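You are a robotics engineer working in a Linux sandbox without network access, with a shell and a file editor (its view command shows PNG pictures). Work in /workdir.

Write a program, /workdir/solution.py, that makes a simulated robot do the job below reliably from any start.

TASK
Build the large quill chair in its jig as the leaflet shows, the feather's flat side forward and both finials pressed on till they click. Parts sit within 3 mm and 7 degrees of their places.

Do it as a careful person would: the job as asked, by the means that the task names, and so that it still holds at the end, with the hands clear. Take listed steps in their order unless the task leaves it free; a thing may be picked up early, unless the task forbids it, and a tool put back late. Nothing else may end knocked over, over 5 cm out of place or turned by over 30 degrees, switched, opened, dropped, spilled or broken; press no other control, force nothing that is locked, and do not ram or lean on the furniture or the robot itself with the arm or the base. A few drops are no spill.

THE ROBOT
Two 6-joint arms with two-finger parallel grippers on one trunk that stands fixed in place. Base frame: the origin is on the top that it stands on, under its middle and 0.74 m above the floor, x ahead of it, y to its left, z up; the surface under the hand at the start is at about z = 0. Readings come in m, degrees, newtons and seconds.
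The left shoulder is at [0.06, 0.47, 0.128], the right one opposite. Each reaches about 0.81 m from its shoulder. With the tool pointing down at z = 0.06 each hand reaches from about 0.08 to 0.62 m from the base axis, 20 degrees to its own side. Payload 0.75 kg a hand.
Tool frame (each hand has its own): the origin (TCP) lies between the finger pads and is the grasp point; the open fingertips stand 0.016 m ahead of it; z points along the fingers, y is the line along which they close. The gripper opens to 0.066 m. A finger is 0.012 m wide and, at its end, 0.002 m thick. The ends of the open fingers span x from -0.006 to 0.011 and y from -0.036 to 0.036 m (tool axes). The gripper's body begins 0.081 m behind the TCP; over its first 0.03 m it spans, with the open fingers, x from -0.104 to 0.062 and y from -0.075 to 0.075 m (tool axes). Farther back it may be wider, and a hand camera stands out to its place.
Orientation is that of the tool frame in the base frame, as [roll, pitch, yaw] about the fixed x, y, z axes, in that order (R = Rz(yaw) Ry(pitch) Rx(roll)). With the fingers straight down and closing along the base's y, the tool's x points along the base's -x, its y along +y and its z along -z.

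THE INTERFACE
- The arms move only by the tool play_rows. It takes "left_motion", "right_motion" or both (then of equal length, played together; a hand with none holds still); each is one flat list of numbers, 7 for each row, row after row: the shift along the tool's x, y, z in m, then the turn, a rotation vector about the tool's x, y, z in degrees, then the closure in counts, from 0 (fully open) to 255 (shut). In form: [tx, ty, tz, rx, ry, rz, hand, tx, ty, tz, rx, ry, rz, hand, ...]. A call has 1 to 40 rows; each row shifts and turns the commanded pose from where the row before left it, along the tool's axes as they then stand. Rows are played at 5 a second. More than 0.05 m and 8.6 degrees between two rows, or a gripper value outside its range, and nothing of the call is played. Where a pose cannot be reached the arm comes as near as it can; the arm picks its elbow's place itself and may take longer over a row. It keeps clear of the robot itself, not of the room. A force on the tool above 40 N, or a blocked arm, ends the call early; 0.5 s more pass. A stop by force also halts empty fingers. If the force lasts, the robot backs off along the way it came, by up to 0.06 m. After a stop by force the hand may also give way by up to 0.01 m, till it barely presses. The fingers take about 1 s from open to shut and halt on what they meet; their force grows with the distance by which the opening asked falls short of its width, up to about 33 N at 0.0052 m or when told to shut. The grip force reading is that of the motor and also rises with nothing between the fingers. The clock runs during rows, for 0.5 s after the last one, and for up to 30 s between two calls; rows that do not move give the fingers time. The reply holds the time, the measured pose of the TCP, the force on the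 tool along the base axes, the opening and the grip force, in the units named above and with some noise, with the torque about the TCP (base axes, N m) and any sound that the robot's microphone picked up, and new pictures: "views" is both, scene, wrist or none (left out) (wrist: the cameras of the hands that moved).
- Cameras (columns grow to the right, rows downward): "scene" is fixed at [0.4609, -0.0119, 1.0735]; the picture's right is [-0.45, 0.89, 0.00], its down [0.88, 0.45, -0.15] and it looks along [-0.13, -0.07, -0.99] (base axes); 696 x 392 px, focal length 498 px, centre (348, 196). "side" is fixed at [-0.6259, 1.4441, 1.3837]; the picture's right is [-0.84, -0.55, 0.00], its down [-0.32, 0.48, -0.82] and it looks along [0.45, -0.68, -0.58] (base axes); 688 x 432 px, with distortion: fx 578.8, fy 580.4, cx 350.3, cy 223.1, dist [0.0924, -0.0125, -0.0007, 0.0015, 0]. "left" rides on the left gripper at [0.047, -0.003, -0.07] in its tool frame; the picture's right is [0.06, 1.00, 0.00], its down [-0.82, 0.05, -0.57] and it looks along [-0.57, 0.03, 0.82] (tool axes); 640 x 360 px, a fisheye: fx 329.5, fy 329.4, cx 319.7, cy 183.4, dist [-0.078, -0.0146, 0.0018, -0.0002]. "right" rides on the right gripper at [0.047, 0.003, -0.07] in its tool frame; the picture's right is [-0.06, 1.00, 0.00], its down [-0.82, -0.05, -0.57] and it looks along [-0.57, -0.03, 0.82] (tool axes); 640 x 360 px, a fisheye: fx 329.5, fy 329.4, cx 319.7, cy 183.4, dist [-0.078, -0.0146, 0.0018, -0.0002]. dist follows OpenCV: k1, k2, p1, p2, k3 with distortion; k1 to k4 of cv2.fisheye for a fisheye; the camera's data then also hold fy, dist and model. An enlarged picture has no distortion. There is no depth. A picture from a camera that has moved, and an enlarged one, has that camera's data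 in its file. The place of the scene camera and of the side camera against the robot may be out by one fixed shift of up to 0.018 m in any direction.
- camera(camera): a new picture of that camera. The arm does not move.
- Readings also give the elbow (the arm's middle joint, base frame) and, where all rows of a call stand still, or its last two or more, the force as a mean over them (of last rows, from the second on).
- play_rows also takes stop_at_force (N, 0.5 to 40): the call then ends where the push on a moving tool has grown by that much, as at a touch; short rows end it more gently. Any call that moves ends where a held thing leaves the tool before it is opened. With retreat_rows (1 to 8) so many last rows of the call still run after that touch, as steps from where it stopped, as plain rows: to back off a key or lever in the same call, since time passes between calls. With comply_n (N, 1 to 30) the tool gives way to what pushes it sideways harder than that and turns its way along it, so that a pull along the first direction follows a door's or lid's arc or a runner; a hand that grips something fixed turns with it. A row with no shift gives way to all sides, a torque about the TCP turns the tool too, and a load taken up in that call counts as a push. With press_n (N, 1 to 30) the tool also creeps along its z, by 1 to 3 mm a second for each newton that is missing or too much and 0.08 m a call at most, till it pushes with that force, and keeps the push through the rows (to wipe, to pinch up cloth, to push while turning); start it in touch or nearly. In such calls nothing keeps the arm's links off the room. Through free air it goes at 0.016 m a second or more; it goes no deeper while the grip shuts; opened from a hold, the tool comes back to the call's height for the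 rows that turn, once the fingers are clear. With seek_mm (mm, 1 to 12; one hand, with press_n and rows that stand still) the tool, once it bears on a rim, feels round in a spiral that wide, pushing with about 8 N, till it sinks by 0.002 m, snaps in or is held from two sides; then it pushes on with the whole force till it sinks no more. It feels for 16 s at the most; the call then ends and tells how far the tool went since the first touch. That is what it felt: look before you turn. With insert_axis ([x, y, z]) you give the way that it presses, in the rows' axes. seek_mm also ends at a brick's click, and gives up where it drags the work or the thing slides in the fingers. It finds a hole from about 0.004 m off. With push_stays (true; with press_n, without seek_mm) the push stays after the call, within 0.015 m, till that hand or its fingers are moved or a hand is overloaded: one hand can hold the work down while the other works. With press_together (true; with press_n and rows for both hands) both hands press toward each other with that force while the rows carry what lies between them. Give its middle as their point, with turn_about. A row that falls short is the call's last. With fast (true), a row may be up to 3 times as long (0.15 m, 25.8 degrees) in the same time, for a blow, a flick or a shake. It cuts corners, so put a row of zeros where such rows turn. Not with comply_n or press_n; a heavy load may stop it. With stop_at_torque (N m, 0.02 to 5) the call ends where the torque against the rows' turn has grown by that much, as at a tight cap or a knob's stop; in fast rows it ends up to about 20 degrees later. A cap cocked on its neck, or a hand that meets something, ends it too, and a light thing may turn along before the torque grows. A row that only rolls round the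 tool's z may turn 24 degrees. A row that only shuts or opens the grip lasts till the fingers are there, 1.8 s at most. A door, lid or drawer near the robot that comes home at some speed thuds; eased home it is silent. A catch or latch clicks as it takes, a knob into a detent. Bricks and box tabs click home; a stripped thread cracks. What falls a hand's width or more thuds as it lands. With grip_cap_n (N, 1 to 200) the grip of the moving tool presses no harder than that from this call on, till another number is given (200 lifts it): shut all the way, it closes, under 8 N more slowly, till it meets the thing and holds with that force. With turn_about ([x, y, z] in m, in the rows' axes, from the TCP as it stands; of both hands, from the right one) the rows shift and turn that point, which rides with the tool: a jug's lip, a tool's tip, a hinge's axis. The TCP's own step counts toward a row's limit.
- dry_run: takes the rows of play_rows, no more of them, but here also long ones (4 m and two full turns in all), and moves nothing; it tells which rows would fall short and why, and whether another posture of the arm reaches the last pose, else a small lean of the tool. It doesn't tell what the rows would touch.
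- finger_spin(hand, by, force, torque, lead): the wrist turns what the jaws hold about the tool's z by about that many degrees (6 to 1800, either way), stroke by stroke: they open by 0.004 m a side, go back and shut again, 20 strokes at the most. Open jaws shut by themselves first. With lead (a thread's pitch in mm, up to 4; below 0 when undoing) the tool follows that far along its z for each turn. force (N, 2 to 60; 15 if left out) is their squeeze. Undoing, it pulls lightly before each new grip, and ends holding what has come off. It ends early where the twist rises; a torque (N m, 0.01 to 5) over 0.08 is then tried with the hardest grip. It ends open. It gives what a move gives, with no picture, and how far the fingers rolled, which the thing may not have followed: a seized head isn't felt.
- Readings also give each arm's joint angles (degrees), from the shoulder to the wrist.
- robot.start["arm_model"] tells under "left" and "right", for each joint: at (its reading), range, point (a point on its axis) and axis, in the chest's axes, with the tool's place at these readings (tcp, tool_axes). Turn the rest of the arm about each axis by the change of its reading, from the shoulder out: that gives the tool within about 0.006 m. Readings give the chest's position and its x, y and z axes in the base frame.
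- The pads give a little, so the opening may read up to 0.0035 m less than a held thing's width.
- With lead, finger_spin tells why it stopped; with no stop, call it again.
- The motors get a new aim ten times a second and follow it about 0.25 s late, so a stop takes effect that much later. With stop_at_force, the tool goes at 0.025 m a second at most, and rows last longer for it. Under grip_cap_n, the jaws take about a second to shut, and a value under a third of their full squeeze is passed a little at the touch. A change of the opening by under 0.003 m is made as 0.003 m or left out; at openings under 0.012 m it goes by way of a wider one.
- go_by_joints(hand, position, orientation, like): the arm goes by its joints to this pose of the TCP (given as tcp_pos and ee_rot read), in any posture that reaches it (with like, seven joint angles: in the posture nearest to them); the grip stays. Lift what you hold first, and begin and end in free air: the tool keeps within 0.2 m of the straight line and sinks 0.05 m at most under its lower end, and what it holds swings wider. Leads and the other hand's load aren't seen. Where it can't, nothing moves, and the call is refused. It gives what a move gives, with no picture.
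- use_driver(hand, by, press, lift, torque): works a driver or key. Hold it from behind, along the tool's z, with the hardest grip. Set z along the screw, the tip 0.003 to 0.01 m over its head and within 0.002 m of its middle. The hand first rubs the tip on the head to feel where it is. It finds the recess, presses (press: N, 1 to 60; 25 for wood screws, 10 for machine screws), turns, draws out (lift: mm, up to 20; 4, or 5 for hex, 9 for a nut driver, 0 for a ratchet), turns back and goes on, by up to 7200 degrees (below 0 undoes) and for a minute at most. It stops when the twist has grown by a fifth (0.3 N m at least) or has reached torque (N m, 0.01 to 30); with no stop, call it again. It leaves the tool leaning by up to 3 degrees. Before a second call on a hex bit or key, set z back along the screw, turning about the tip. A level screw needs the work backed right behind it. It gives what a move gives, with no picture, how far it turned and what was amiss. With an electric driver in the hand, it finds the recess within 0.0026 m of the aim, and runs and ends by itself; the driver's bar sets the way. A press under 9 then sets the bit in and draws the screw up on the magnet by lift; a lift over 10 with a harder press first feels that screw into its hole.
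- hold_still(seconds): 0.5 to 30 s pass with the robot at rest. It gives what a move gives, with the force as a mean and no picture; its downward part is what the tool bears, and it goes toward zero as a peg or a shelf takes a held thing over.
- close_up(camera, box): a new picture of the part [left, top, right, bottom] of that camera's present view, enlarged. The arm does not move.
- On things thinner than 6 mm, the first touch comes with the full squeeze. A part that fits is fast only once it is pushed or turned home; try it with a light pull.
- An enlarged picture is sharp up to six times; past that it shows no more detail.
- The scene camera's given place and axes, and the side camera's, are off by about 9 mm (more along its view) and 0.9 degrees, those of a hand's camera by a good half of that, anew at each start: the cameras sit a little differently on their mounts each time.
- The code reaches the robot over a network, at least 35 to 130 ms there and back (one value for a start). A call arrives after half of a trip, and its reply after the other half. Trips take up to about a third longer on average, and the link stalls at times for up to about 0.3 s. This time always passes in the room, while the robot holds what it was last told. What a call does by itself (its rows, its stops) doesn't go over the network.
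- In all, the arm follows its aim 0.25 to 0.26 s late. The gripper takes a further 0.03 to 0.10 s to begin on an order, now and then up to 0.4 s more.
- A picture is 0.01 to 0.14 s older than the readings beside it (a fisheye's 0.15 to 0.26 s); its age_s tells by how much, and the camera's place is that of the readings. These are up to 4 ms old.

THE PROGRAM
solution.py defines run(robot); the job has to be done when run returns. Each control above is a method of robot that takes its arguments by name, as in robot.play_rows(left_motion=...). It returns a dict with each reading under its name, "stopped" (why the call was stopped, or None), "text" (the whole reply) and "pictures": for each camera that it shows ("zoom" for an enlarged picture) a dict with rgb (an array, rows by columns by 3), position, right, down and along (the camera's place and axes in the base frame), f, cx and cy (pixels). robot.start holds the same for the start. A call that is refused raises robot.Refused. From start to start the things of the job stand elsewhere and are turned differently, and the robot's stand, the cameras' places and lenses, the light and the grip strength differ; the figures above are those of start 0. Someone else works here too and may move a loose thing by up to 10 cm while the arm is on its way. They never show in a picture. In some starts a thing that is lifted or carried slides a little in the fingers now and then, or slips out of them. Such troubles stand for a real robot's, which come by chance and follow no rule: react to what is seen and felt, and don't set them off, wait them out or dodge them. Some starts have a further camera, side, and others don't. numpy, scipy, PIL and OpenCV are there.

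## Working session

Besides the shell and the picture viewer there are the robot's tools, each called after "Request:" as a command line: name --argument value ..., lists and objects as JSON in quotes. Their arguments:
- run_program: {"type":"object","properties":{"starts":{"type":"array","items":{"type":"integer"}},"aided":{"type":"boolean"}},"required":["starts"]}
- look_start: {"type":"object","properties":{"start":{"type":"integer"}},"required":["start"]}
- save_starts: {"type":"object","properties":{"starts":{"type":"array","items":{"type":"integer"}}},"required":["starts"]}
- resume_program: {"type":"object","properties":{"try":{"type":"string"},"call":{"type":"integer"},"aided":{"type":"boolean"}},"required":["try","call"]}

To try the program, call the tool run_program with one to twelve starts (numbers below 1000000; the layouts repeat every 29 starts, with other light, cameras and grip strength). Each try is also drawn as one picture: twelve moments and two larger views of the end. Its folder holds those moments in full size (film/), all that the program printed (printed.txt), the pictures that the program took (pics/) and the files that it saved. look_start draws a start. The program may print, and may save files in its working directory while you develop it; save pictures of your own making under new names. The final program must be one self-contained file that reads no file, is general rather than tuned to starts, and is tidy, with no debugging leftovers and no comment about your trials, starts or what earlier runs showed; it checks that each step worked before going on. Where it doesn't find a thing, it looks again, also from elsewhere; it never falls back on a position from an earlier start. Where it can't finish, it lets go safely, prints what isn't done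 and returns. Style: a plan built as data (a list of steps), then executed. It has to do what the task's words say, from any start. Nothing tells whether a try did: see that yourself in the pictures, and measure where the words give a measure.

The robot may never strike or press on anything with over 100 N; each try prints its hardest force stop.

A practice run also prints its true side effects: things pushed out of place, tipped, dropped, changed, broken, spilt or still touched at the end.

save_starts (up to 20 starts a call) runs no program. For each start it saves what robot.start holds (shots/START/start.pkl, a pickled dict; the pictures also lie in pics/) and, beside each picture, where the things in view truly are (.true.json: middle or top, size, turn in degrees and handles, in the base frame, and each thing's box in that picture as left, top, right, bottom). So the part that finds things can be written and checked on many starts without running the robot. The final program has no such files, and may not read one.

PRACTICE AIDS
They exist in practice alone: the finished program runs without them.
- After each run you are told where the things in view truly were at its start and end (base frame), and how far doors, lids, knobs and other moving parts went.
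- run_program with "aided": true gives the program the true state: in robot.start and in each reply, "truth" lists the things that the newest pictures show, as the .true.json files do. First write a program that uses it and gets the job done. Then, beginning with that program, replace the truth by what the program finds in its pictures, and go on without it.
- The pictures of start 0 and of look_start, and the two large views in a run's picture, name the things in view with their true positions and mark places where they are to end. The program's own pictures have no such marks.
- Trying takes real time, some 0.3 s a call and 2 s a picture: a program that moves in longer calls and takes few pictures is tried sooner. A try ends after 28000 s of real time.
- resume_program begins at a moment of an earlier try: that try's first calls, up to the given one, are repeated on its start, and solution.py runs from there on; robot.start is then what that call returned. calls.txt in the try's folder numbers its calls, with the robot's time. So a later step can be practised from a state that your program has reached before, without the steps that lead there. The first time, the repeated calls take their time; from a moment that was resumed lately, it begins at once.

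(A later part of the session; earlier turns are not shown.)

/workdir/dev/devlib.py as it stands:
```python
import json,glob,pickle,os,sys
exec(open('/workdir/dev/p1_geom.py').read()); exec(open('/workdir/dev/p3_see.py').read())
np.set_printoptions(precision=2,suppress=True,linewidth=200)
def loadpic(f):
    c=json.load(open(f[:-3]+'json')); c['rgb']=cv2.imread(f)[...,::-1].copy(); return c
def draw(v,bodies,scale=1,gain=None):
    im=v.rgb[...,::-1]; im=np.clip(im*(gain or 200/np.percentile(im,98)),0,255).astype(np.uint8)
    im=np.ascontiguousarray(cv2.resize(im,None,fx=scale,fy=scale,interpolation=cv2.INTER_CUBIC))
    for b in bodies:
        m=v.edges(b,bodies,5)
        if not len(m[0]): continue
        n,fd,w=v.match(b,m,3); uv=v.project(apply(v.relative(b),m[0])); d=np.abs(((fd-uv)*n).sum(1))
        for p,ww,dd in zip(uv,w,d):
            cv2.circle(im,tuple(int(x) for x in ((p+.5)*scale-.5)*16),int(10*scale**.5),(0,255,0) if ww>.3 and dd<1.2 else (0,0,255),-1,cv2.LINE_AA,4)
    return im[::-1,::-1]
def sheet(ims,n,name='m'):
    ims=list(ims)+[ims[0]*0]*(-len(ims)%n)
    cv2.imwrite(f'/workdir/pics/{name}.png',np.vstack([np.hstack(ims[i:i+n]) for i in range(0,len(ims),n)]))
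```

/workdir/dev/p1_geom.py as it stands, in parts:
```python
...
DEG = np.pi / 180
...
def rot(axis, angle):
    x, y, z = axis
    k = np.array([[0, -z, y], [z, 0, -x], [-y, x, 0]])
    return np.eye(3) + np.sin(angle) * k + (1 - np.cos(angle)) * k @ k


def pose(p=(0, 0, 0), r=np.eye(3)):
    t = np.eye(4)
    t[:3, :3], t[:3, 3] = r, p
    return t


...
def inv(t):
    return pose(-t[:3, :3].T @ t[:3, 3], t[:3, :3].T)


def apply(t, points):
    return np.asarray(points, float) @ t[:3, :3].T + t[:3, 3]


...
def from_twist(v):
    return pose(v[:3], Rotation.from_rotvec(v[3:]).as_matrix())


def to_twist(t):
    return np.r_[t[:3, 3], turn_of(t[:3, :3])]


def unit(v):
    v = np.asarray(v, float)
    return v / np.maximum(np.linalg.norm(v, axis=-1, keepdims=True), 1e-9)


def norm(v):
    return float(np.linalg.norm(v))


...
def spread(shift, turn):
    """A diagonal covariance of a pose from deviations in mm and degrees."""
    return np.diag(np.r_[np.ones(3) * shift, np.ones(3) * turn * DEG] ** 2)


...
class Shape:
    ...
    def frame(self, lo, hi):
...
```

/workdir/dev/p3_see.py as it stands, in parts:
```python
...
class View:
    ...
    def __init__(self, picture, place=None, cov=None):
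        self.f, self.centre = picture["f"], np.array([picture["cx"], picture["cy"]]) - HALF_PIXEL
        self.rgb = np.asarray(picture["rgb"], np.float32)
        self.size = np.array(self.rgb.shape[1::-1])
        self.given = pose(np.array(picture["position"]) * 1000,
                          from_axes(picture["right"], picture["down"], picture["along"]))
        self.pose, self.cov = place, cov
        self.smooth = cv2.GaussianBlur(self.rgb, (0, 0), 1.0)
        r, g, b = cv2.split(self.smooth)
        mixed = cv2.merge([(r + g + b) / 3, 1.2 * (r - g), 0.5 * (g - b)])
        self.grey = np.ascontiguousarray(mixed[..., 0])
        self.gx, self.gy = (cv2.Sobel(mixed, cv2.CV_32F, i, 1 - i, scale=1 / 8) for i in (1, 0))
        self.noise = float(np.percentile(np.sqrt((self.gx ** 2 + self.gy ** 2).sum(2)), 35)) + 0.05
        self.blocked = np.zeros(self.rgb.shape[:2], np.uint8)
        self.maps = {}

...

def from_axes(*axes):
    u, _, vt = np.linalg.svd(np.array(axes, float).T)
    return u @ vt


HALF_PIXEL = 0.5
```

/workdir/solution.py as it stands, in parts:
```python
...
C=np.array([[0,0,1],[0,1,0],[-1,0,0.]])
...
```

View /workdir/pics/m.png

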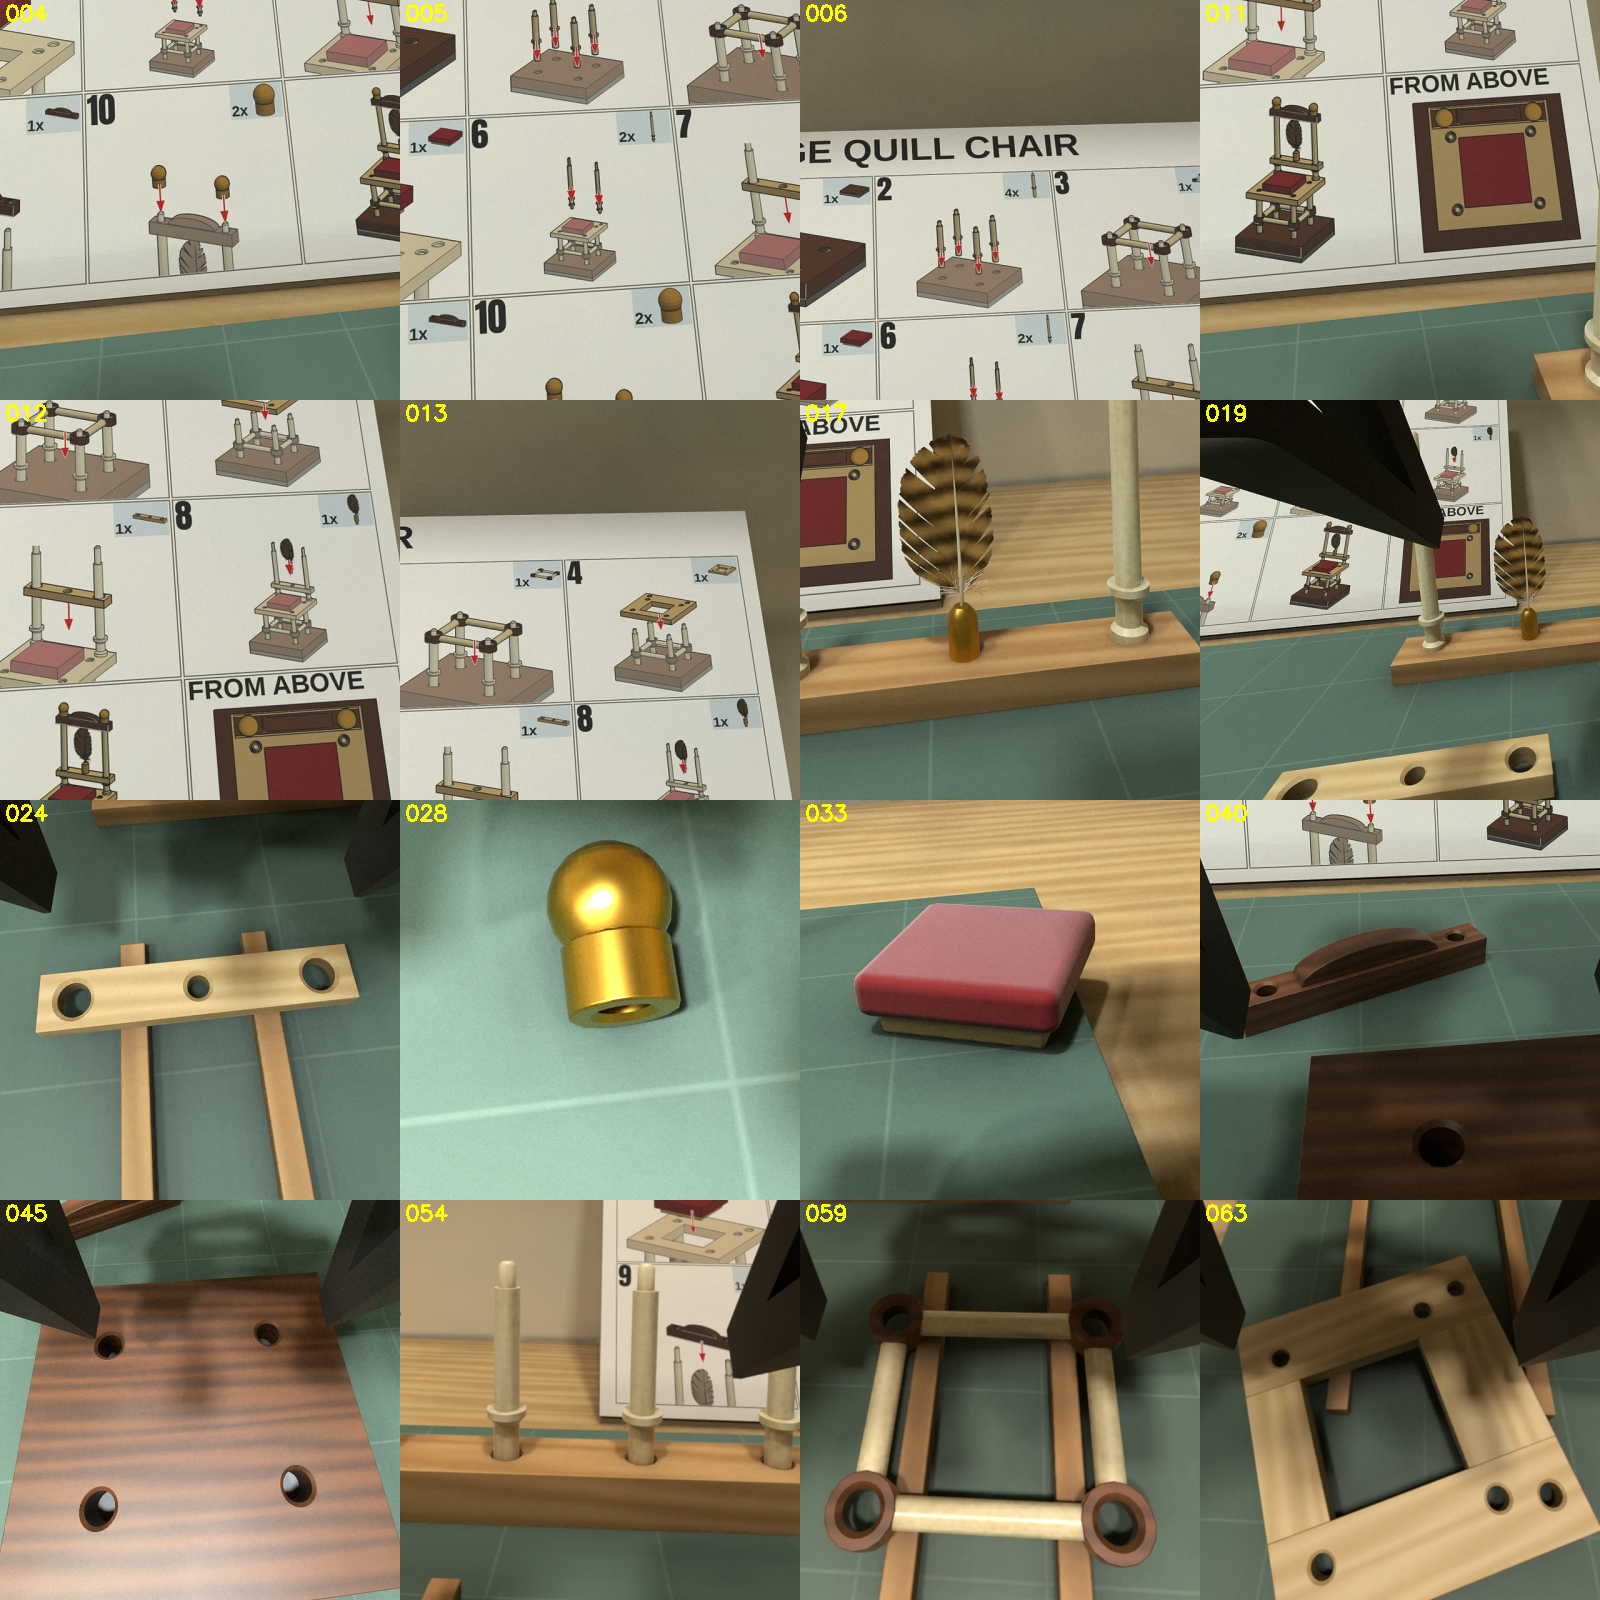

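```bash
cd /workdir; python -c "
import pickle,numpy as np,os
np.set_printoptions(precision=4,suppress=True,linewidth=200)
for s in (0,1,2,7,19,58):
    d=pickle.load(open(f'shots/{s}/start.pkl','rb'))
    if s==0:
        print(d.keys()); print(d['arm_model']['right']); print(d['arm_model']['left']); print({k:list(v) for k,v in d['pictures'].items()})
    print(s,d['chest position'],d['chest axes'],d['left_tcp_pos'],d['right_tcp_pos'],d['left_ee_rot'],d['right_ee_rot'],list(d['pictures']))
print([s for s in os.listdir('shots') if 'side' not in pickle.load(open(f'shots/{s}/start.pkl','rb'))['pictures']])
import collections
print([ (s,np.round(pickle.load(open(f'shots/{s}/start.pkl','rb'))['pictures']['scene']['position'],2).tolist()) for s in range(29)])
"; cat runs/006_start11/calls.txt | head -12; cat runs/006_start11/pics/017_zoom.json
```

```text
dict_keys(['stopped', 'text', 't', 'left_tcp_pos', 'left_ee_rot', 'left_wrist_force', 'left_moment', 'left_width', 'left_grip_force', 'left_joint angles', 'left_elbow', 'right_tcp_pos', 'right_ee_rot', 'right_wrist_force', 'right_moment', 'right_width', 'right_grip_force', 'right_joint angles', 'right_elbow', 'chest position', 'chest axes', 'pictures', 'arm_model'])
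{'at': [38.97, 0.28, 0.0, 89.55, 0.16, 91.0, 38.69], 'range': [[-175.0, 175.0], [-104.0, 70.0], [0.0, 0.0], [2.0, 178.0], [-175.0, 175.0], [-105.0, 126.0], [-175.0, 175.0]], 'point': [[0.06, -0.47, -0.048], [0.06, -0.47, 0.0], [0.06, -0.47, 0.0], [0.1074, -0.4316, 0.2997], [0.2629, -0.3059, 0.3003], [0.3407, -0.243, 0.3006], [0.3393, -0.2437, 0.1959]], 'axis': [[0.0, 0.0, 1.0], [-0.6289, 0.7775, 0.0], [0.0, 0.0, 0.0], [-0.6289, 0.7775, 0.0], [0.7775, 0.6289, 0.0029], [-0.6289, 0.7775, 0.0028], [-0.0131, -0.007, -0.9999]], 'slides': [False, False, False, False, False, False, False], 'tcp': [0.3382, -0.2444, 0.1009], 'tool_axes': [[-0.9999, -0.004, 0.0123], [-0.0041, 1.0, -0.0069], [-0.0123, -0.007, -0.9999]]}
{'at': [63.04, 33.73, 0.0, 40.38, 0.04, 106.87, 62.68], 'range': [[-175.0, 175.0], [-104.0, 70.0], [0.0, 0.0], [2.0, 178.0], [-175.0, 175.0], [-105.0, 126.0], [-175.0, 175.0]], 'point': [[0.06, 0.47, -0.048], [0.06, 0.47, 0.0], [0.06, 0.47, 0.0], [0.158, 0.2774, 0.2165], [0.2452, 0.1059, 0.2712], [0.2888, 0.0202, 0.2986], [0.2879, 0.0218, 0.1939]], 'axis': [[0.0, 0.0, -1.0], [0.8913, 0.4533, 0.0], [0.0, 0.0, 0.0], [0.8913, 0.4533, 0.0], [-0.436, 0.8573, -0.2737], [0.8914, 0.4532, -0.0006], [0.0083, -0.015, 0.9999]], 'slides': [False, False, False, False, False, False, False], 'tcp': [0.2872, 0.0232, 0.0989], 'tool_axes': [[-1.0, 0.0056, 0.0076], [0.0057, 0.9999, 0.0149], [-0.0075, 0.015, -0.9999]]}
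{'scene': ['position', 'right', 'down', 'along', 'f', 'cx', 'cy', 'age_s', 'rgb'], 'right': ['position', 'right', 'down', 'along', 'f', 'cx', 'cy', 'fy', 'dist', 'model', 'age_s', 'rgb'], 'left': ['position', 'right', 'down', 'along', 'f', 'cx', 'cy', 'fy', 'dist', 'model', 'age_s', 'rgb'], 'side': ['position', 'right', 'down', 'along', 'f', 'cx', 'cy', 'fy', 'dist', 'model', 'age_s', 'rgb']}
0 [-0.0001, 0.0002, 0.128] [[1.0, 0.0, 0.0], [0.0, 1.0, 0.0], [0.0, 0.0, 1.0]] [0.2872, 0.0231, 0.2268] [0.3385, -0.2444, 0.2289] [179.1, -0.4, 179.7] [-179.6, -0.7, -179.8] ['scene', 'right', 'left', 'side']
1 [0.0, 0.0, 0.1281] [[1.0, 0.0, 0.0], [0.0, 1.0, 0.0], [0.0, 0.0, 1.0]] [0.2865, 0.0269, 0.2268] [0.3328, -0.3331, 0.2809] [179.1, -0.4, 179.7] [-179.6, -0.7, 180.0] ['scene', 'right', 'left', 'side']
2 [0.0001, -0.0001, 0.128] [[1.0, 0.0004, 0.0], [-0.0004, 1.0, 0.0], [0.0, 0.0, 1.0]] [0.3369, 0.1042, 0.2272] [0.3171, -0.1547, 0.228] [179.3, -0.6, 179.8] [-179.2, -0.5, -179.7] ['scene', 'right', 'left', 'side']
7 [0.0001, 0.0001, 0.1279] [[1.0, 0.0, 0.0], [0.0, 1.0, 0.0], [0.0, 0.0, 1.0]] [0.3257, 0.136, 0.2698] [0.323, -0.1415, 0.2272] [179.3, -0.5, 179.7] [-179.2, -0.6, -179.7] ['scene', 'right', 'left', 'side']
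19 [-0.0, 0.0002, 0.1279] [[1.0, 0.0, 0.0], [0.0, 1.0, 0.0], [0.0, 0.0, 1.0]] [0.3972, 0.4698, 0.3037] [0.2712, -0.2263, 0.3102] [179.9, -0.8, 179.8] [-179.5, -0.5, 180.0] ['scene', 'right', 'left', 'side']
58 [-0.0001, 0.0002, 0.1278] [[1.0, 0.0004, 0.0], [-0.0004, 1.0, 0.0], [0.0, 0.0, 1.0]] [0.3435, 0.078, 0.2267] [0.2773, -0.2191, 0.2965] [179.2, -0.6, 179.7] [-179.4, -0.5, -179.7] ['scene', 'right', 'left', 'side']
[]
[(0, [0.46, -0.01, 1.07]), (1, [0.41, 0.08, 1.03]), (2, [0.41, 0.02, 1.07]), (3, [0.14, 0.1, 1.0]), (4, [0.14, 0.29, 0.98]), (5, [0.11, -0.21, 1.02]), (6, [0.39, 0.19, 0.99]), (7, [0.44, -0.01, 1.39]), (8, [0.41, 0.12, 1.36]), (9, [-0.06, 0.02, 0.65]), (10, [0.47, 0.11, 1.07]), (11, [0.01, 0.29, 1.14]), (12, [0.42, 0.01, 1.05]), (13, [0.09, 0.23, 1.0]), (14, [0.42, -0.25, 0.99]), (15, [0.18, 0.22, 1.34]), (16, [0.44, 0.09, 1.05]), (17, [0.03, 0.21, 1.0]), (18, [0.46, 0.0, 1.05]), (19, [0.47, -0.18, 1.14]), (20, [0.13, 0.18, 1.01]), (21, [0.46, 0.03, 1.5]), (22, [0.44, -0.06, 1.05]), (23, [0.48, 0.17, 1.37]), (24, [0.42, 0.0, 1.07]), (25, [0.49, 0.03, 1.03]), (26, [0.45, -0.08, 1.04]), (27, [0.12, 0.08, 1.07]), (28, [0.51, 0.1, 1.08])]
1 1.6 s go_by_joints
2 3.2 s hold_still
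3 3.2 s camera
4 3.3 s close_up
5 3.4 s close_up
6 3.4 s close_up
7 4.8 s go_by_joints
8 6.4 s hold_still
9 6.4 s camera
10 6.5 s close_up
11 6.6 s close_up
12 6.7 s close_up
{"position": [0.2751, -0.3366, 0.135], "right": [0.0425, 0.9983, 0.039], "down": [0.0972, -0.043, 0.9943], "along": [0.9944, -0.0385, -0.0988], "f": 969.9, "cx": 303.4, "cy": 644.2, "age_s": 0.2}
```

```bash
cd /workdir/dev; cat > p2_arm.py <<'EOF'
# ---------------------------------------------------------------- the arms

class Trouble(Exception):
    """A step did not come off; it may be tried again."""


class Arm:
    """One arm: its chain, the errors of that chain as pictures reveal them, and its moves."""

    UPPER, FORE, HAND = np.array([59.55, 0, 300]), 300.0, 199.7
    FLANGE = np.array([[0, 0, 1.0], [0, 1, 0], [-1, 0, 0]])
    LOW, HIGH = np.array([[-170, -95, 14, -150, 12, -171], [170, 66, 174, 150, 122, 171]]) * DEG
    # Deviations of the errors: stand (6), joint zeros (6), sag per N m (6), camera mount (6).
    DOUBT = np.r_[25, 25, 5, 0.015, 0.015, 0.06, [0.04] * 6, 1e-6, 0.003, 0.003, 0.01, 0.01, 1e-6,
                  5, 5, 6, 0.012, 0.012, 0.012]
    MISFIT = spread(0.4, 0.08)

    def __init__(self, robot, hand):
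        self.robot, self.hand = robot, hand
        start = robot.start
        self.shoulder = 1000 * (np.array(start["chest position"]) + start["arm_model"][hand]["point"][1])
        self.lens = start["pictures"][hand]
        self.side = np.sign(self.shoulder[1])
        self.stand, self.errors, self.sights = np.eye(4), np.zeros(24), []
        self.error_cov, self.last_sight = np.diag(self.DOUBT ** 2), None
        self.closure, self.held, self.order = 0, None, None
        self.extra, self.heading = np.zeros((2, 6)), np.ones(6, int)
        self.take(start)
        self.mount = inv(self.read) @ camera_of(self.lens)
        self.eye = self.mount

    def take(self, reply):
        turn = Rotation.from_euler("xyz", reply[self.hand + "_ee_rot"], degrees=True).as_matrix()
        self.read = pose(1000 * np.array(reply[self.hand + "_tcp_pos"]), turn)
        self.q = self.solve(self.read)
        self.width = 1000 * reply[self.hand + "_width"]
        self.reply = reply

    def chain(self, q):
        """The tool's pose, the joints' axes and a point on each, in the robot's base frame."""
        waist = rot(Z, q[0])
        elbow = self.shoulder + waist @ rot(Y, q[1]) @ self.UPPER
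        fore = waist @ rot(Y, q[1] + q[2] - np.pi / 2)
        wrist = elbow + fore[:, 0] * self.FORE
        rolled = fore @ rot(X, q[3])
        end = rolled @ rot(Y, q[4]) @ rot(X, q[5])
        axes = np.array([Z, waist[:, 1], waist[:, 1], fore[:, 0], rolled[:, 1], end[:, 0]])
        pivots = np.array([self.shoulder, self.shoulder, elbow, wrist, wrist, wrist])
        return pose(wrist + end[:, 0] * self.HAND, end @ self.FLANGE), axes, pivots

    def solve(self, tool):
        """The joint angles for a tool pose in the base frame; the arm is stretched if it is too far."""
        w = tool[:3, 3] - tool[:3, 2] * self.HAND - self.shoulder
        far, upper = norm(w), norm(self.UPPER)
        rise, waist = np.arctan2(w[2], np.hypot(w[0], w[1])), np.arctan2(w[1], w[0])
        a, b = (np.arccos(np.clip((u * u + far * far - v * v) / (2 * u * far), -1, 1))
                for u, v in ((upper, self.FORE), (self.FORE, upper)))
        lift = np.arctan2(self.UPPER[2], self.UPPER[0]) - rise - a
        m = (rot(Z, waist) @ rot(Y, b - rise)).T @ tool[:3, :3] @ self.FLANGE.T
        return np.array([waist, lift, b - rise - lift + np.pi / 2, np.arctan2(m[1, 0], -m[2, 0]),
                         np.arccos(np.clip(m[0, 0], -1, 1)), np.arctan2(m[0, 1], m[0, 2])])

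    def load(self, q):
        """The torque of the arm's weight on each joint, in N m."""
        tool, axes, p = self.chain(q)
        torque = np.zeros(6)
        for mass, centre, n in ((0.8, 0.3 * p[1] + 0.7 * p[2], 2), (0.75, 0.45 * p[2] + 0.55 * p[3], 3),
                                (0.85, p[3] + 90 * tool[:3, 2], 6)):
            arm = centre - p[:n]
            torque[:n] += 0.00981 * mass * (axes[:n, 1] * arm[:, 0] - axes[:n, 0] * arm[:, 1])
        return torque

    # ------------------------------------------------------------ where the hand truly is

    def predict(self, q, slopes=False):
        """The camera's pose in the mat's frame by the fitted errors, and how it changes with them."""
        e, load = self.errors, self.load(q)
        tool, axes, pivots = self.chain(q + e[6:12] + e[12:18] * load)
        camera = tool @ self.mount @ from_twist(e[18:])
        place = self.stand @ from_twist(e[:6]) @ camera
        if not slopes:
            return place
        r = camera[:3, :3]
        joints = np.vstack([(np.cross(axes, camera[:3, 3] - pivots) @ r).T, (axes @ r).T])
        return place, np.hstack([carry(inv(camera)), joints, joints * load, np.eye(6)])

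    def learn(self, q, place, info, pull):
        """Refit the errors with one more sight: a camera pose, its information and its gradient."""
        soften = np.linalg.inv(np.eye(6) + info @ self.MISFIT)
        self.sights.append((q, place, soften @ info, soften @ pull))
        for _ in range(3 if len(self.sights) < 8 else 1):
            h, g = np.diag(self.DOUBT ** -2.0), -self.errors / self.DOUBT ** 2
            for at, seen, weight, bias in self.sights[-70:] + self.sights[:-70][:12]:
                guess, j = self.predict(at, True)
                miss = to_twist(inv(guess) @ seen)
                trust = 1.0 if len(self.sights) < 8 or seen is place else 1 / (1 + miss @ weight @ miss / 30)
                h += trust * j.T @ weight @ j
                g += trust * j.T @ (weight @ miss + bias)
            self.errors = self.errors + np.linalg.solve(h, g)
        self.error_cov = np.linalg.inv(h)

    def camera(self, q=None):
        """The camera's pose; near the latest sight it includes what the fitted errors leave over."""
        q = self.q if q is None else q
        place = self.predict(q)
        if self.last_sight is not None:
            at, rest = self.last_sight
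            place = place @ from_twist(rest * np.exp(-np.sum((q - at) ** 2) / 0.25))
        return place

    def tool(self, q=None):
        return self.camera(q) @ inv(self.eye)

    def reach(self, tool, rounds=3):
        """The joint readings at which the tool truly has this pose in the mat's frame, or None."""
        aim = inv(self.stand) @ tool
        for _ in range(rounds):
            q = self.solve(aim)
            aim = self.chain(q)[0] @ inv(self.tool(q)) @ tool
        q = self.solve(aim)
        return q if (q > self.LOW).all() and (q < self.HIGH).all() else None

    # ------------------------------------------------------------ moving

    def lead(self, q, heading):
        """How far the order has to lie beyond q, against weight and friction, for joints going that way."""
        load = self.load(q)
        rising = np.array([0.08, 0.15 - 0.06 * load[1], -0.2, 0.1, 0.1, 0.1])
        falling = np.array([-0.08, -0.25 - 0.2 * load[1], -0.25 - 0.27 * load[2], -0.1, -0.1, -0.1])
        return np.where(heading > 0, rising, falling) * DEG + self.extra[heading, np.arange(6)]

    def jump(self, q):
        """Go by the robot's own planning, which also leaves the ordered pose known."""
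        tool = self.chain(q)[0]
        self.take(self.robot.go_by_joints(
            hand=self.hand, position=(tool[:3, 3] / 1000).tolist(),
            orientation=Rotation.from_matrix(tool[:3, :3]).as_euler("xyz", degrees=True).tolist()))
        self.order = q

    def play(self, orders, **options):
        """Play one row for each set of ordered joint angles."""
        for i in range(0, len(orders), 40):
            tools = [self.chain(q)[0] for q in [self.order] + orders[i:i + 40]]
            steps = [to_twist(inv(a) @ b) for a, b in zip(tools, tools[1:])]
            rows = [float(v) for s in steps for v in (*s[:3] / 1000, *s[3:] / DEG, self.closure)]
            self.take(self.robot.play_rows(**{self.hand + "_motion": rows}, **options))
            self.order = orders[i:i + 40][-1]
            if self.reply["stopped"]:
                self.order = self.q + self.lead(self.q, self.heading)
                raise Trouble(f"the {self.hand} arm stopped: {self.reply['stopped']}")

    def follow(self, path, pace=30.0, rest=2, free=True):
        """Bring the joint readings along a path, by at most pace mm a row; in free air, learn the lag."""
        orders, at = [self.order], self.q
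        for q in path:
            moves = np.abs(q - at) > 0.04 * DEG
            self.heading = np.where(moves, q > at, self.heading).astype(int)
            orders.append(np.where(moves, q + self.lead(q, self.heading), orders[-1] + (q - at) * (at is not self.q)))
            at = q
        moved = np.abs(orders[-1] - self.order) > 0.02 * DEG
        self.play(self.timed(orders, pace) + [orders[-1]] * rest)
        if free:
            lag = self.order - self.q - self.lead(self.q, self.heading)
            self.extra[self.heading, np.arange(6)] += moved * np.clip(0.7 * lag, -0.5 * DEG, 0.5 * DEG)

    def timed(self, orders, pace):
        """Rows along a line of orders that start and end gently."""
        fine = np.vstack([np.linspace(a, b, 2 + int(np.abs(b - a).max() / (3 * DEG)))[1:]
                          for a, b in zip(orders, orders[1:])])
        fine = np.vstack([orders[0], fine])
        tools = [self.chain(q)[0] for q in fine]
        steps = np.array([to_twist(inv(a) @ b) for a, b in zip(tools, tools[1:])])
        cost = np.maximum.reduce([np.linalg.norm(steps[:, :3], axis=1) / pace,
                                  np.linalg.norm(steps[:, 3:], axis=1) / (min(7.5, 0.4 * pace) * DEG),
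                                  np.abs(np.diff(fine, axis=0)).max(1) / (10 * DEG)])
        done = np.r_[0, np.cumsum(cost + 1e-9)]
        n = int(done[-1]) + (3 if done[-1] > 2 else 1)
        speed = np.minimum(1, 0.34 * np.minimum(np.arange(n) + 1, n - np.arange(n)))
        speed = speed if n > 4 else np.ones(n)
        marks = np.cumsum(speed) / speed.sum() * done[-1]
        return [np.array([np.interp(m, done, fine[:, j]) for j in range(6)]) for m in marks]

    def grip(self, opening, **options):
        self.closure = int(np.clip(255 * (1 - opening / 66), 0, 255))
        self.play([self.order] * 3, **options)

    def picture(self, point=None, size=360):
        """An undistorted picture of a square of the hand camera's view, round a point in the camera's frame."""
        lens, middle = self.lens, np.array([320.0, 180.0])
        if point is not None:
            angle = np.arctan2(np.hypot(*point[:2]), point[2])
            angle *= 1 + np.polyval(np.r_[lens["dist"][::-1], 0], angle ** 2)
            middle = np.array([lens["cx"], lens["cy"]]) + lens["f"] * angle * unit(point[:2])
        corner = np.clip(middle - size / 2, 0, np.array(lens["rgb"].shape[1::-1]) - size).astype(int)
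        box = [int(v) for v in (*corner, *(corner + size))]
        return self.robot.close_up(camera=self.hand, box=box)["pictures"]["zoom"]


EOF
python - <<'EOF'
import re
s=open('/workdir/dev/p1_geom.py').read()
s=s.replace('''def unit(v):''','''def carry(t):
    """The matrix that turns a small move, given in the frame that t places, into one in the outer frame."""
    r = t[:3, :3]
    return np.block([[r, np.cross(t[:3, 3], r.T).T], [np.zeros((3, 3)), r]])


def camera_of(picture):
    u, _, vt = np.linalg.svd(np.array([picture[k] for k in ("right", "down", "along")], float).T)
    return pose(1000 * np.array(picture["position"]), u @ vt)


def unit(v):''')
open('/workdir/dev/p1_geom.py','w').write(s+'\n\n')
s=open('/workdir/dev/p3_see.py').read()
s=s.replace('''        self.given = pose(np.array(picture["position"]) * 1000,
                          from_axes(picture["right"], picture["down"], picture["along"]))
''','''        self.given = camera_of(picture)
''')
s=s[:s.index('def from_axes')]+'HALF_PIXEL = 0.5\n\n\n'
open('/workdir/dev/p3_see.py','w').write(s)
EOF
cat > exp2.py <<'EOF'
import pickle
def down(p,az=0,tilt=0,spin=0):
    return pose(p,rot(Z,az*DEG)@rot(Y,-tilt*DEG)@np.diag([-1,1,-1.])@rot(Z,spin*DEG))
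def run(robot):
    y0=[t for t in robot.start['truth'] if t['name']=='weighted chair jig'][0]['centre'][1]*1000
    A={h:Arm(robot,h) for h in('left','right')}
    for a in A.values():
        a.stand=pose((-360,-y0,0)); a.jump(a.solve(down((250,450*a.side,250),-10*a.side,0)))
    log=[]
    def shot(a,tag,pt=None,size=360):
        p=a.picture(None if pt is None else apply(inv(a.camera()),pt),size); log.append((a.hand,tag,size,a.width))
    def view(a,tag,pt,az,tilt,d,zooms=(),off=0):
        T=down((0,0,0),az,tilt); C=T@a.eye
        T[:3,3]=np.array(pt)-(C@pose(r=rot(X,off*DEG)))[:3,2]*d-C[:3,3]
        q=a.reach(T)
        if q is None: print('no',tag,az,tilt); return
        up=lambda T:a.reach(pose((0,0,max(0,210-T[2,3])))@T)
        a.follow([x for x in (up(a.tool()),up(T),q) if x is not None],rest=4); a.follow([q],rest=3)
        shot(a,tag)
        for z,s in zooms: shot(a,tag,z,s)
    tr={}
    for t in robot.start['truth']: tr.setdefault(t['name'],[]).append(np.array(t['centre'])*1000-[360,y0,0])
    print(tr)
    a=A['right']
    for az,tilt in((50,0),(0,-20),(90,10),(20,25),(-30,0)): view(a,'jig',(-35,0,36),az,tilt,170,[((-62,-32,36),120),((-8,32,36),120)])
    for az,tilt in((30,0),(0,-20),(90,10)): view(a,'rail',(0,-170,27),az,tilt,150,[((20,-170,27),200)])
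    for az,tilt in((0,30),(25,35),(-25,25),(0,10)): view(a,'posts',(105,-209,70),az,tilt,220,[((105,-209,55),150),((105,-156,35),100),((105,-156,130),100),((105,-268,35),100)])
    for n in('arched crest rail','drop-in seat pad','brass finial'):
        c=tr[n][0]
        for az,tilt in((0,0),(60,15),(-50,10)): view(a,n,c,az,tilt,170,[(c,80 if n=='brass finial' else 180)])
    a.follow([a.reach(pose((0,0,100))@a.tool()),a.reach(down((20,-120,230),20,40))],rest=4)
    for w in(66,50,33,20,10,0,66):
        a.grip(w); a.follow([a.q],rest=4); shot(a,'finger'); shot(a,'finger',apply(a.tool(),(0,a.width/2,5)),150);  shot(a,'finger',apply(a.tool(),(0,-a.width/2,5)),150)
    for az,tilt in((20,50),(50,55),(0,55)):
        q=a.reach(down((-80,-120,260),az,tilt))
        if q is not None: a.follow([q],rest=4); shot(a,'back')
    a.follow([a.solve(down((250,450*a.side,250),-10*a.side,0))])
    a=A['left']
    for az,tilt in((-50,0),(0,-20),(-90,10),(-20,25)): view(a,'str',(-10,165,27),az,tilt,160,[((-37,197,27),120),((17,133,27),120)])
    for az,tilt in((0,30),(-35,35),(25,25),(0,10)): view(a,'legs',(95,228,55),az,tilt,200,[((95,204,55),170),((95,252,40),100),((95,252,90),100)])
    c=tr['maple seat frame'][0]
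    for az,tilt in((0,0),(60,0),(-60,10),(0,-25)): view(a,'seat',c,az,tilt,170,[(c+[25,25,0],150),(c-[25,25,0],150)])
    pickle.dump(log,open('log.pkl','wb'))
EOF
cat p1_geom.py p2_arm.py exp2.py > ../solution.py; grep -n "^[0-9]* " ../tab.txt | sed -n '1,1p'; cd ..; python - <<'EOF'
import cv2,numpy as np
for s in range(33):
    print(s,[int(cv2.imread(f'shots/{s}/pics/000_{h}.png').mean()) for h in('left','right')],[round(float(np.percentile(np.abs(cv2.Laplacian(cv2.imread(f'shots/{s}/pics/000_{h}.png',0).astype('f4'),-1)),99.5))) for h in('left','right')],end=' | ')
EOF
sed -n '/== maple seat/,/== long/p;/== arched/,$p' tab.txt | grep -E "^(==|0 |3 |2 |5 |6 )"
```

```text
1:0 [('weighted chair jig', [0.325, -0.08, 0.023], -90.0), ('chair job board', [0.36, -0.08, 0.014], -90.0)] ['side'] set()
0 [47, 67] [37, 61] | 1 [83, 89] [85, 72] | 2 [78, 85] [89, 55] | 3 [70, 84] [63, 122] | 4 [78, 62] [29, 40] | 5 [84, 64] [54, 37] | 6 [75, 60] [54, 53] | 7 [94, 64] [40, 68] | 8 [81, 79] [33, 71] | 9 [84, 77] [56, 64] | 10 [79, 67] [106, 47] | 11 [111, 96] [35, 129] | 12 [76, 61] [135, 116] | 13 [79, 73] [78, 48] | 14 [74, 81] [77, 50] | 15 [75, 75] [60, 100] | 16 [76, 63] [47, 57] | 17 [71, 66] [38, 62] | 18 [106, 84] [74, 87] | 19 [108, 90] [78, 89] | 20 [90, 60] [71, 90] | 21 [101, 71] [50, 46] | 22 [103, 91] [70, 135] | 23 [76, 66] [30, 102] | 24 [86, 76] [115, 56] | 25 [79, 67] [61, 108] | 26 [68, 71] [55, 52] | 27 [76, 66] [114, 63] | 28 [92, 87] [70, 62] | 29 [101, 83] [84, 89] | 30 [108, 80] [89, 67] | 31 [89, 86] [48, 159] | 32 [90, 85] [67, 69] | == maple seat frame
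0 [ 14 345  22] y-117 t7 z[ 9 35]
2 [-39 342  20] y38 t6 z[10 30]
3 [ -9 286  23] y-61 t0 z[18 28]
5 [-37 314  22] y60 t7 z[10 34]
6 [  6 286  23] y-112 t0 z[18 28]
== long quill post
== arched crest rail
0 [   5 -170   28] y-90 t0 z[18 39]
2 [102  40  20] y-99 t0 z[10 31]
3 [   5 -170   28] y-90 t0 z[18 39]
5 [160 -69  20] y80 t0 z[10 31]
6 [   5 -170   28] y-90 t0 z[18 39]
== drop-in seat pad
0 [ 135 -368   19] y165 t0 z[10 28]
2 [ 160 -372   19] y-4 t0 z[10 28]
3 [ -48 -296   19] y71 t0 z[10 28]
5 [ -40 -367   19] y55 t0 z[10 28]
6 [  -8 -298   19] y-18 t0 z[10 28]
== brass finial
0 [   7 -386   17] y129 t86 z[ 8 27] | [  16 -298   17] y-106 t86 z[ 8 27]
2 [  15 -428    7] y-147 t87 z[-4 18] | [ 143 -323   17] y-56 t86 z[ 8 27]
3 [  47 -429    7] y25 t86 z[-2 17] | [  26 -276   17] y-145 t86 z[ 8 27]
5 [   2 -276   17] y-71 t86 z[ 8 27] | [  86 -269   17] y-67 t86 z[ 8 27]
6 [  90 -324   17] y-148 t86 z[ 8 27] | [  60 -313   17] y3 t86 z[ 8 27]
```

```bash
cd /workdir/dev; python - <<'EOF'
s=open('exp2.py').read()
s=s.replace("        c=tr[n][0]\n","        if n not in tr: continue\n        c=tr[n][0]\n")
s=s.replace("    for t in robot.start['truth']: tr.set","    for t in robot.play_rows(left_motion=[0]*7,views='both')['truth']: tr.set")
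open('exp2.py','w').write(s)
EOF
cat p1_geom.py p2_arm.py exp2.py > ../solution.py
```

```text
(no output)
```

Request:
run_program --starts '[32,29]' --aided true

```text
start 32: the program ran to its end; ended at 274 s after 211 calls; force stops 0; side effects: none; picture: runs/011_start32/film.png
truly, at the start (base frame, m): swan quill leg middle [0.455, 0.22, 0.054], turned -90.0 degrees; swan quill leg middle [0.455, 0.172, 0.054], turned -90.0 degrees; swan quill leg middle [0.455, 0.124, 0.054], turned -90.0 degrees; swan quill leg middle [0.455, 0.076, 0.054], turned -90.0 degrees; quill stretcher frame middle [0.35, 0.085, 0.023], turned -90.0 degrees; maple seat frame middle [0.316, 0.206, 0.023], turned -61.0 degrees; long quill post middle [0.465, -0.236, 0.08], turned -90.0 degrees; long quill post middle [0.465, -0.348, 0.08], turned -90.0 degrees; maple back rail middle [0.38, -0.25, 0.023], turned -90.0 degrees; feather splat middle [0.465, -0.289, 0.055], turned -90.0 degrees; arched crest rail middle [0.33, -0.25, 0.028], turned -90.0 degrees; drop-in seat pad middle [0.277, -0.376, 0.019], turned 71.0 degrees; brass finial middle [0.351, -0.356, 0.017], turned -145.0 degrees; brass finial middle [0.372, -0.508, 0.007], turned 25.0 degrees; weighted chair jig middle [0.325, -0.08, 0.023], turned -90.0 degrees; chair job board middle [0.36, -0.08, 0.014], turned -90.0 degrees
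truly, at the end (base frame, m): swan quill leg middle [0.455, 0.22, 0.054], turned -90.0 degrees; swan quill leg middle [0.455, 0.172, 0.054], turned -90.0 degrees; swan quill leg middle [0.455, 0.124, 0.054], turned -90.0 degrees; swan quill leg middle [0.455, 0.076, 0.054], turned -90.0 degrees; quill stretcher frame middle [0.35, 0.085, 0.023], turned -90.0 degrees; maple seat frame middle [0.316, 0.206, 0.023], turned -61.0 degrees; long quill post middle [0.465, -0.236, 0.08], turned -90.0 degrees; long quill post middle [0.465, -0.348, 0.08], turned -90.0 degrees; maple back rail middle [0.38, -0.25, 0.023], turned -90.0 degrees; feather splat middle [0.465, -0.289, 0.055], turned -90.0 degrees; arched crest rail middle [0.33, -0.25, 0.028], turned -90.0 degrees; drop-in seat pad middle [0.277, -0.376, 0.019], turned 71.0 degrees; brass finial middle [0.351, -0.356, 0.017], turned -145.0 degrees; brass finial middle [0.372, -0.508, 0.007], turned 25.0 degrees; teal t-shirt middle [0.303, 0.445, 0.034], its own corners (two of the hem, then the upper outer ends) [[0.372, 0.445, 0.002], [0.316, 0.445, 0.001], [0.275, 0.539, 0.001], [0.362, 0.363, 0.005]], the middle of its top edge [0.212, 0.45, 0.002], 21% lying open; weighted chair jig middle [0.325, -0.08, 0.023], turned -90.0 degrees
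{'swan quill leg': [array([ 95., 300.,  54.]), array([ 95., 252.,  54.]), array([ 95., 204.,  54.]), array([ 95., 156.,  54.])], 'quill stretcher frame': [array([-10., 165.,  23.])], 'maple seat frame': [array([-44., 286.,  23.])], 'long quill post': [array([ 105., -156.,   80.]), array([ 105., -268.,   80.])], 'maple back rail': [array([  20., -170.,   23.])], 'feather splat': [array([ 105., -209.,   55.])], 'arched crest rail': [array([ -30., -170.,   28.])], 'drop-in seat pad': [array([ -83., -296.,   19.])], 'brass finial': [array([  -9., -276.,   17.]), array([  12., -428.,    7.])], 'teal t-shirt': [array([-57., 525.,  34.])], 'yellow duster': [array([  24., -515.,   16.])]}

start 29: the program ran to its end; ended at 278 s after 211 calls; force stops 0; side effects: none; picture: runs/011_start29/film.png
truly, at the start (base frame, m): swan quill leg middle [0.455, 0.22, 0.054], turned -90.0 degrees; swan quill leg middle [0.455, 0.172, 0.054], turned -90.0 degrees; swan quill leg middle [0.455, 0.124, 0.054], turned -90.0 degrees; swan quill leg middle [0.455, 0.076, 0.054], turned -90.0 degrees; quill stretcher frame middle [0.35, 0.085, 0.023], turned -90.0 degrees; maple seat frame middle [0.339, 0.265, 0.022], turned -117.0 degrees; long quill post middle [0.465, -0.236, 0.08], turned -90.0 degrees; long quill post middle [0.465, -0.348, 0.08], turned -90.0 degrees; maple back rail middle [0.38, -0.25, 0.023], turned -90.0 degrees; feather splat middle [0.465, -0.289, 0.055], turned -90.0 degrees; arched crest rail middle [0.33, -0.25, 0.028], turned -90.0 degrees; drop-in seat pad middle [0.46, -0.448, 0.019], turned 165.0 degrees; brass finial middle [0.341, -0.378, 0.017], turned -106.0 degrees; brass finial middle [0.332, -0.466, 0.017], turned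 129.0 degrees; weighted chair jig middle [0.325, -0.08, 0.023], turned -90.0 degrees; chair job board middle [0.36, -0.08, 0.014], turned -90.0 degrees
truly, at the end (base frame, m): swan quill leg middle [0.455, 0.22, 0.054], turned -90.0 degrees; swan quill leg middle [0.455, 0.172, 0.054], turned -90.0 degrees; swan quill leg middle [0.455, 0.124, 0.054], turned -90.0 degrees; swan quill leg middle [0.455, 0.076, 0.054], turned -90.0 degrees; quill stretcher frame middle [0.35, 0.085, 0.023], turned -90.0 degrees; maple seat frame middle [0.339, 0.265, 0.022], turned -117.0 degrees; long quill post middle [0.465, -0.236, 0.08], turned -90.0 degrees; long quill post middle [0.465, -0.348, 0.08], turned -90.0 degrees; maple back rail middle [0.38, -0.25, 0.023], turned -90.0 degrees; feather splat middle [0.465, -0.289, 0.055], turned -90.0 degrees; arched crest rail middle [0.33, -0.25, 0.028], turned -90.0 degrees; drop-in seat pad middle [0.46, -0.448, 0.019], turned 166.0 degrees; brass finial middle [0.341, -0.378, 0.017], turned -106.0 degrees; brass finial middle [0.332, -0.466, 0.017], turned 129.0 degrees; teal t-shirt middle [0.304, 0.445, 0.034], its own corners (two of the hem, then the upper outer ends) [[0.373, 0.445, 0.002], [0.316, 0.445, 0.001], [0.275, 0.539, 0.001], [0.363, 0.363, 0.005]], the middle of its top edge [0.213, 0.45, 0.002], 21% lying open; yellow duster middle [0.384, -0.595, 0.016], its own corners [[0.398, -0.623, 0.001], [0.309, -0.589, 0.001], [0.391, -0.646, 0.021], [0.52, -0.63, 0.001]], 28% lying open
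{'swan quill leg': [array([ 95., 300.,  54.]), array([ 95., 252.,  54.]), array([ 95., 204.,  54.]), array([ 95., 156.,  54.])], 'quill stretcher frame': [array([-10., 165.,  23.])], 'maple seat frame': [array([-21., 345.,  22.])], 'long quill post': [array([ 105., -156.,   80.]), array([ 105., -268.,   80.])], 'maple back rail': [array([  20., -170.,   23.])], 'feather splat': [array([ 105., -209.,   55.])], 'arched crest rail': [array([ -30., -170.,   28.])], 'drop-in seat pad': [array([ 100., -368.,   19.])], 'brass finial': [array([ -19., -298.,   17.]), array([ -28., -386.,   17.])], 'teal t-shirt': [array([-56., 525.,  34.])], 'yellow duster': [array([  24., -515.,   16.])]}
```

```bash
cd /workdir/dev; python -c "
from devlib import *
fs=sorted(glob.glob('../runs/011_start29/pics/*zoom.png')); L=pickle.load(open('../runs/011_start29/log.pkl','rb'))
print(len(fs),len(L))
ims=[]
for i,(f,l) in enumerate(zip(fs,L)):
    if not((l[1] in('finger','back') and l[2]==360 and l[3]>15 or l[1]=='finger' and l[3]<5) or i in(24,25,26,27)): continue
    im=cv2.imread(f)[::-1,::-1]; im=cv2.resize(im,(400,400),interpolation=cv2.INTER_AREA); im=np.clip(255*(im/np.percentile(im,99))**.6,0,255).astype('uint8'); cv2.putText(im,f'{i} {l[1]} {l[3]:.1f}',(5,390),0,.7,(0,255,255),2); ims.append(im)
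print(len(ims)); sheet(ims,4)
"
```

```text
123 123
15
```

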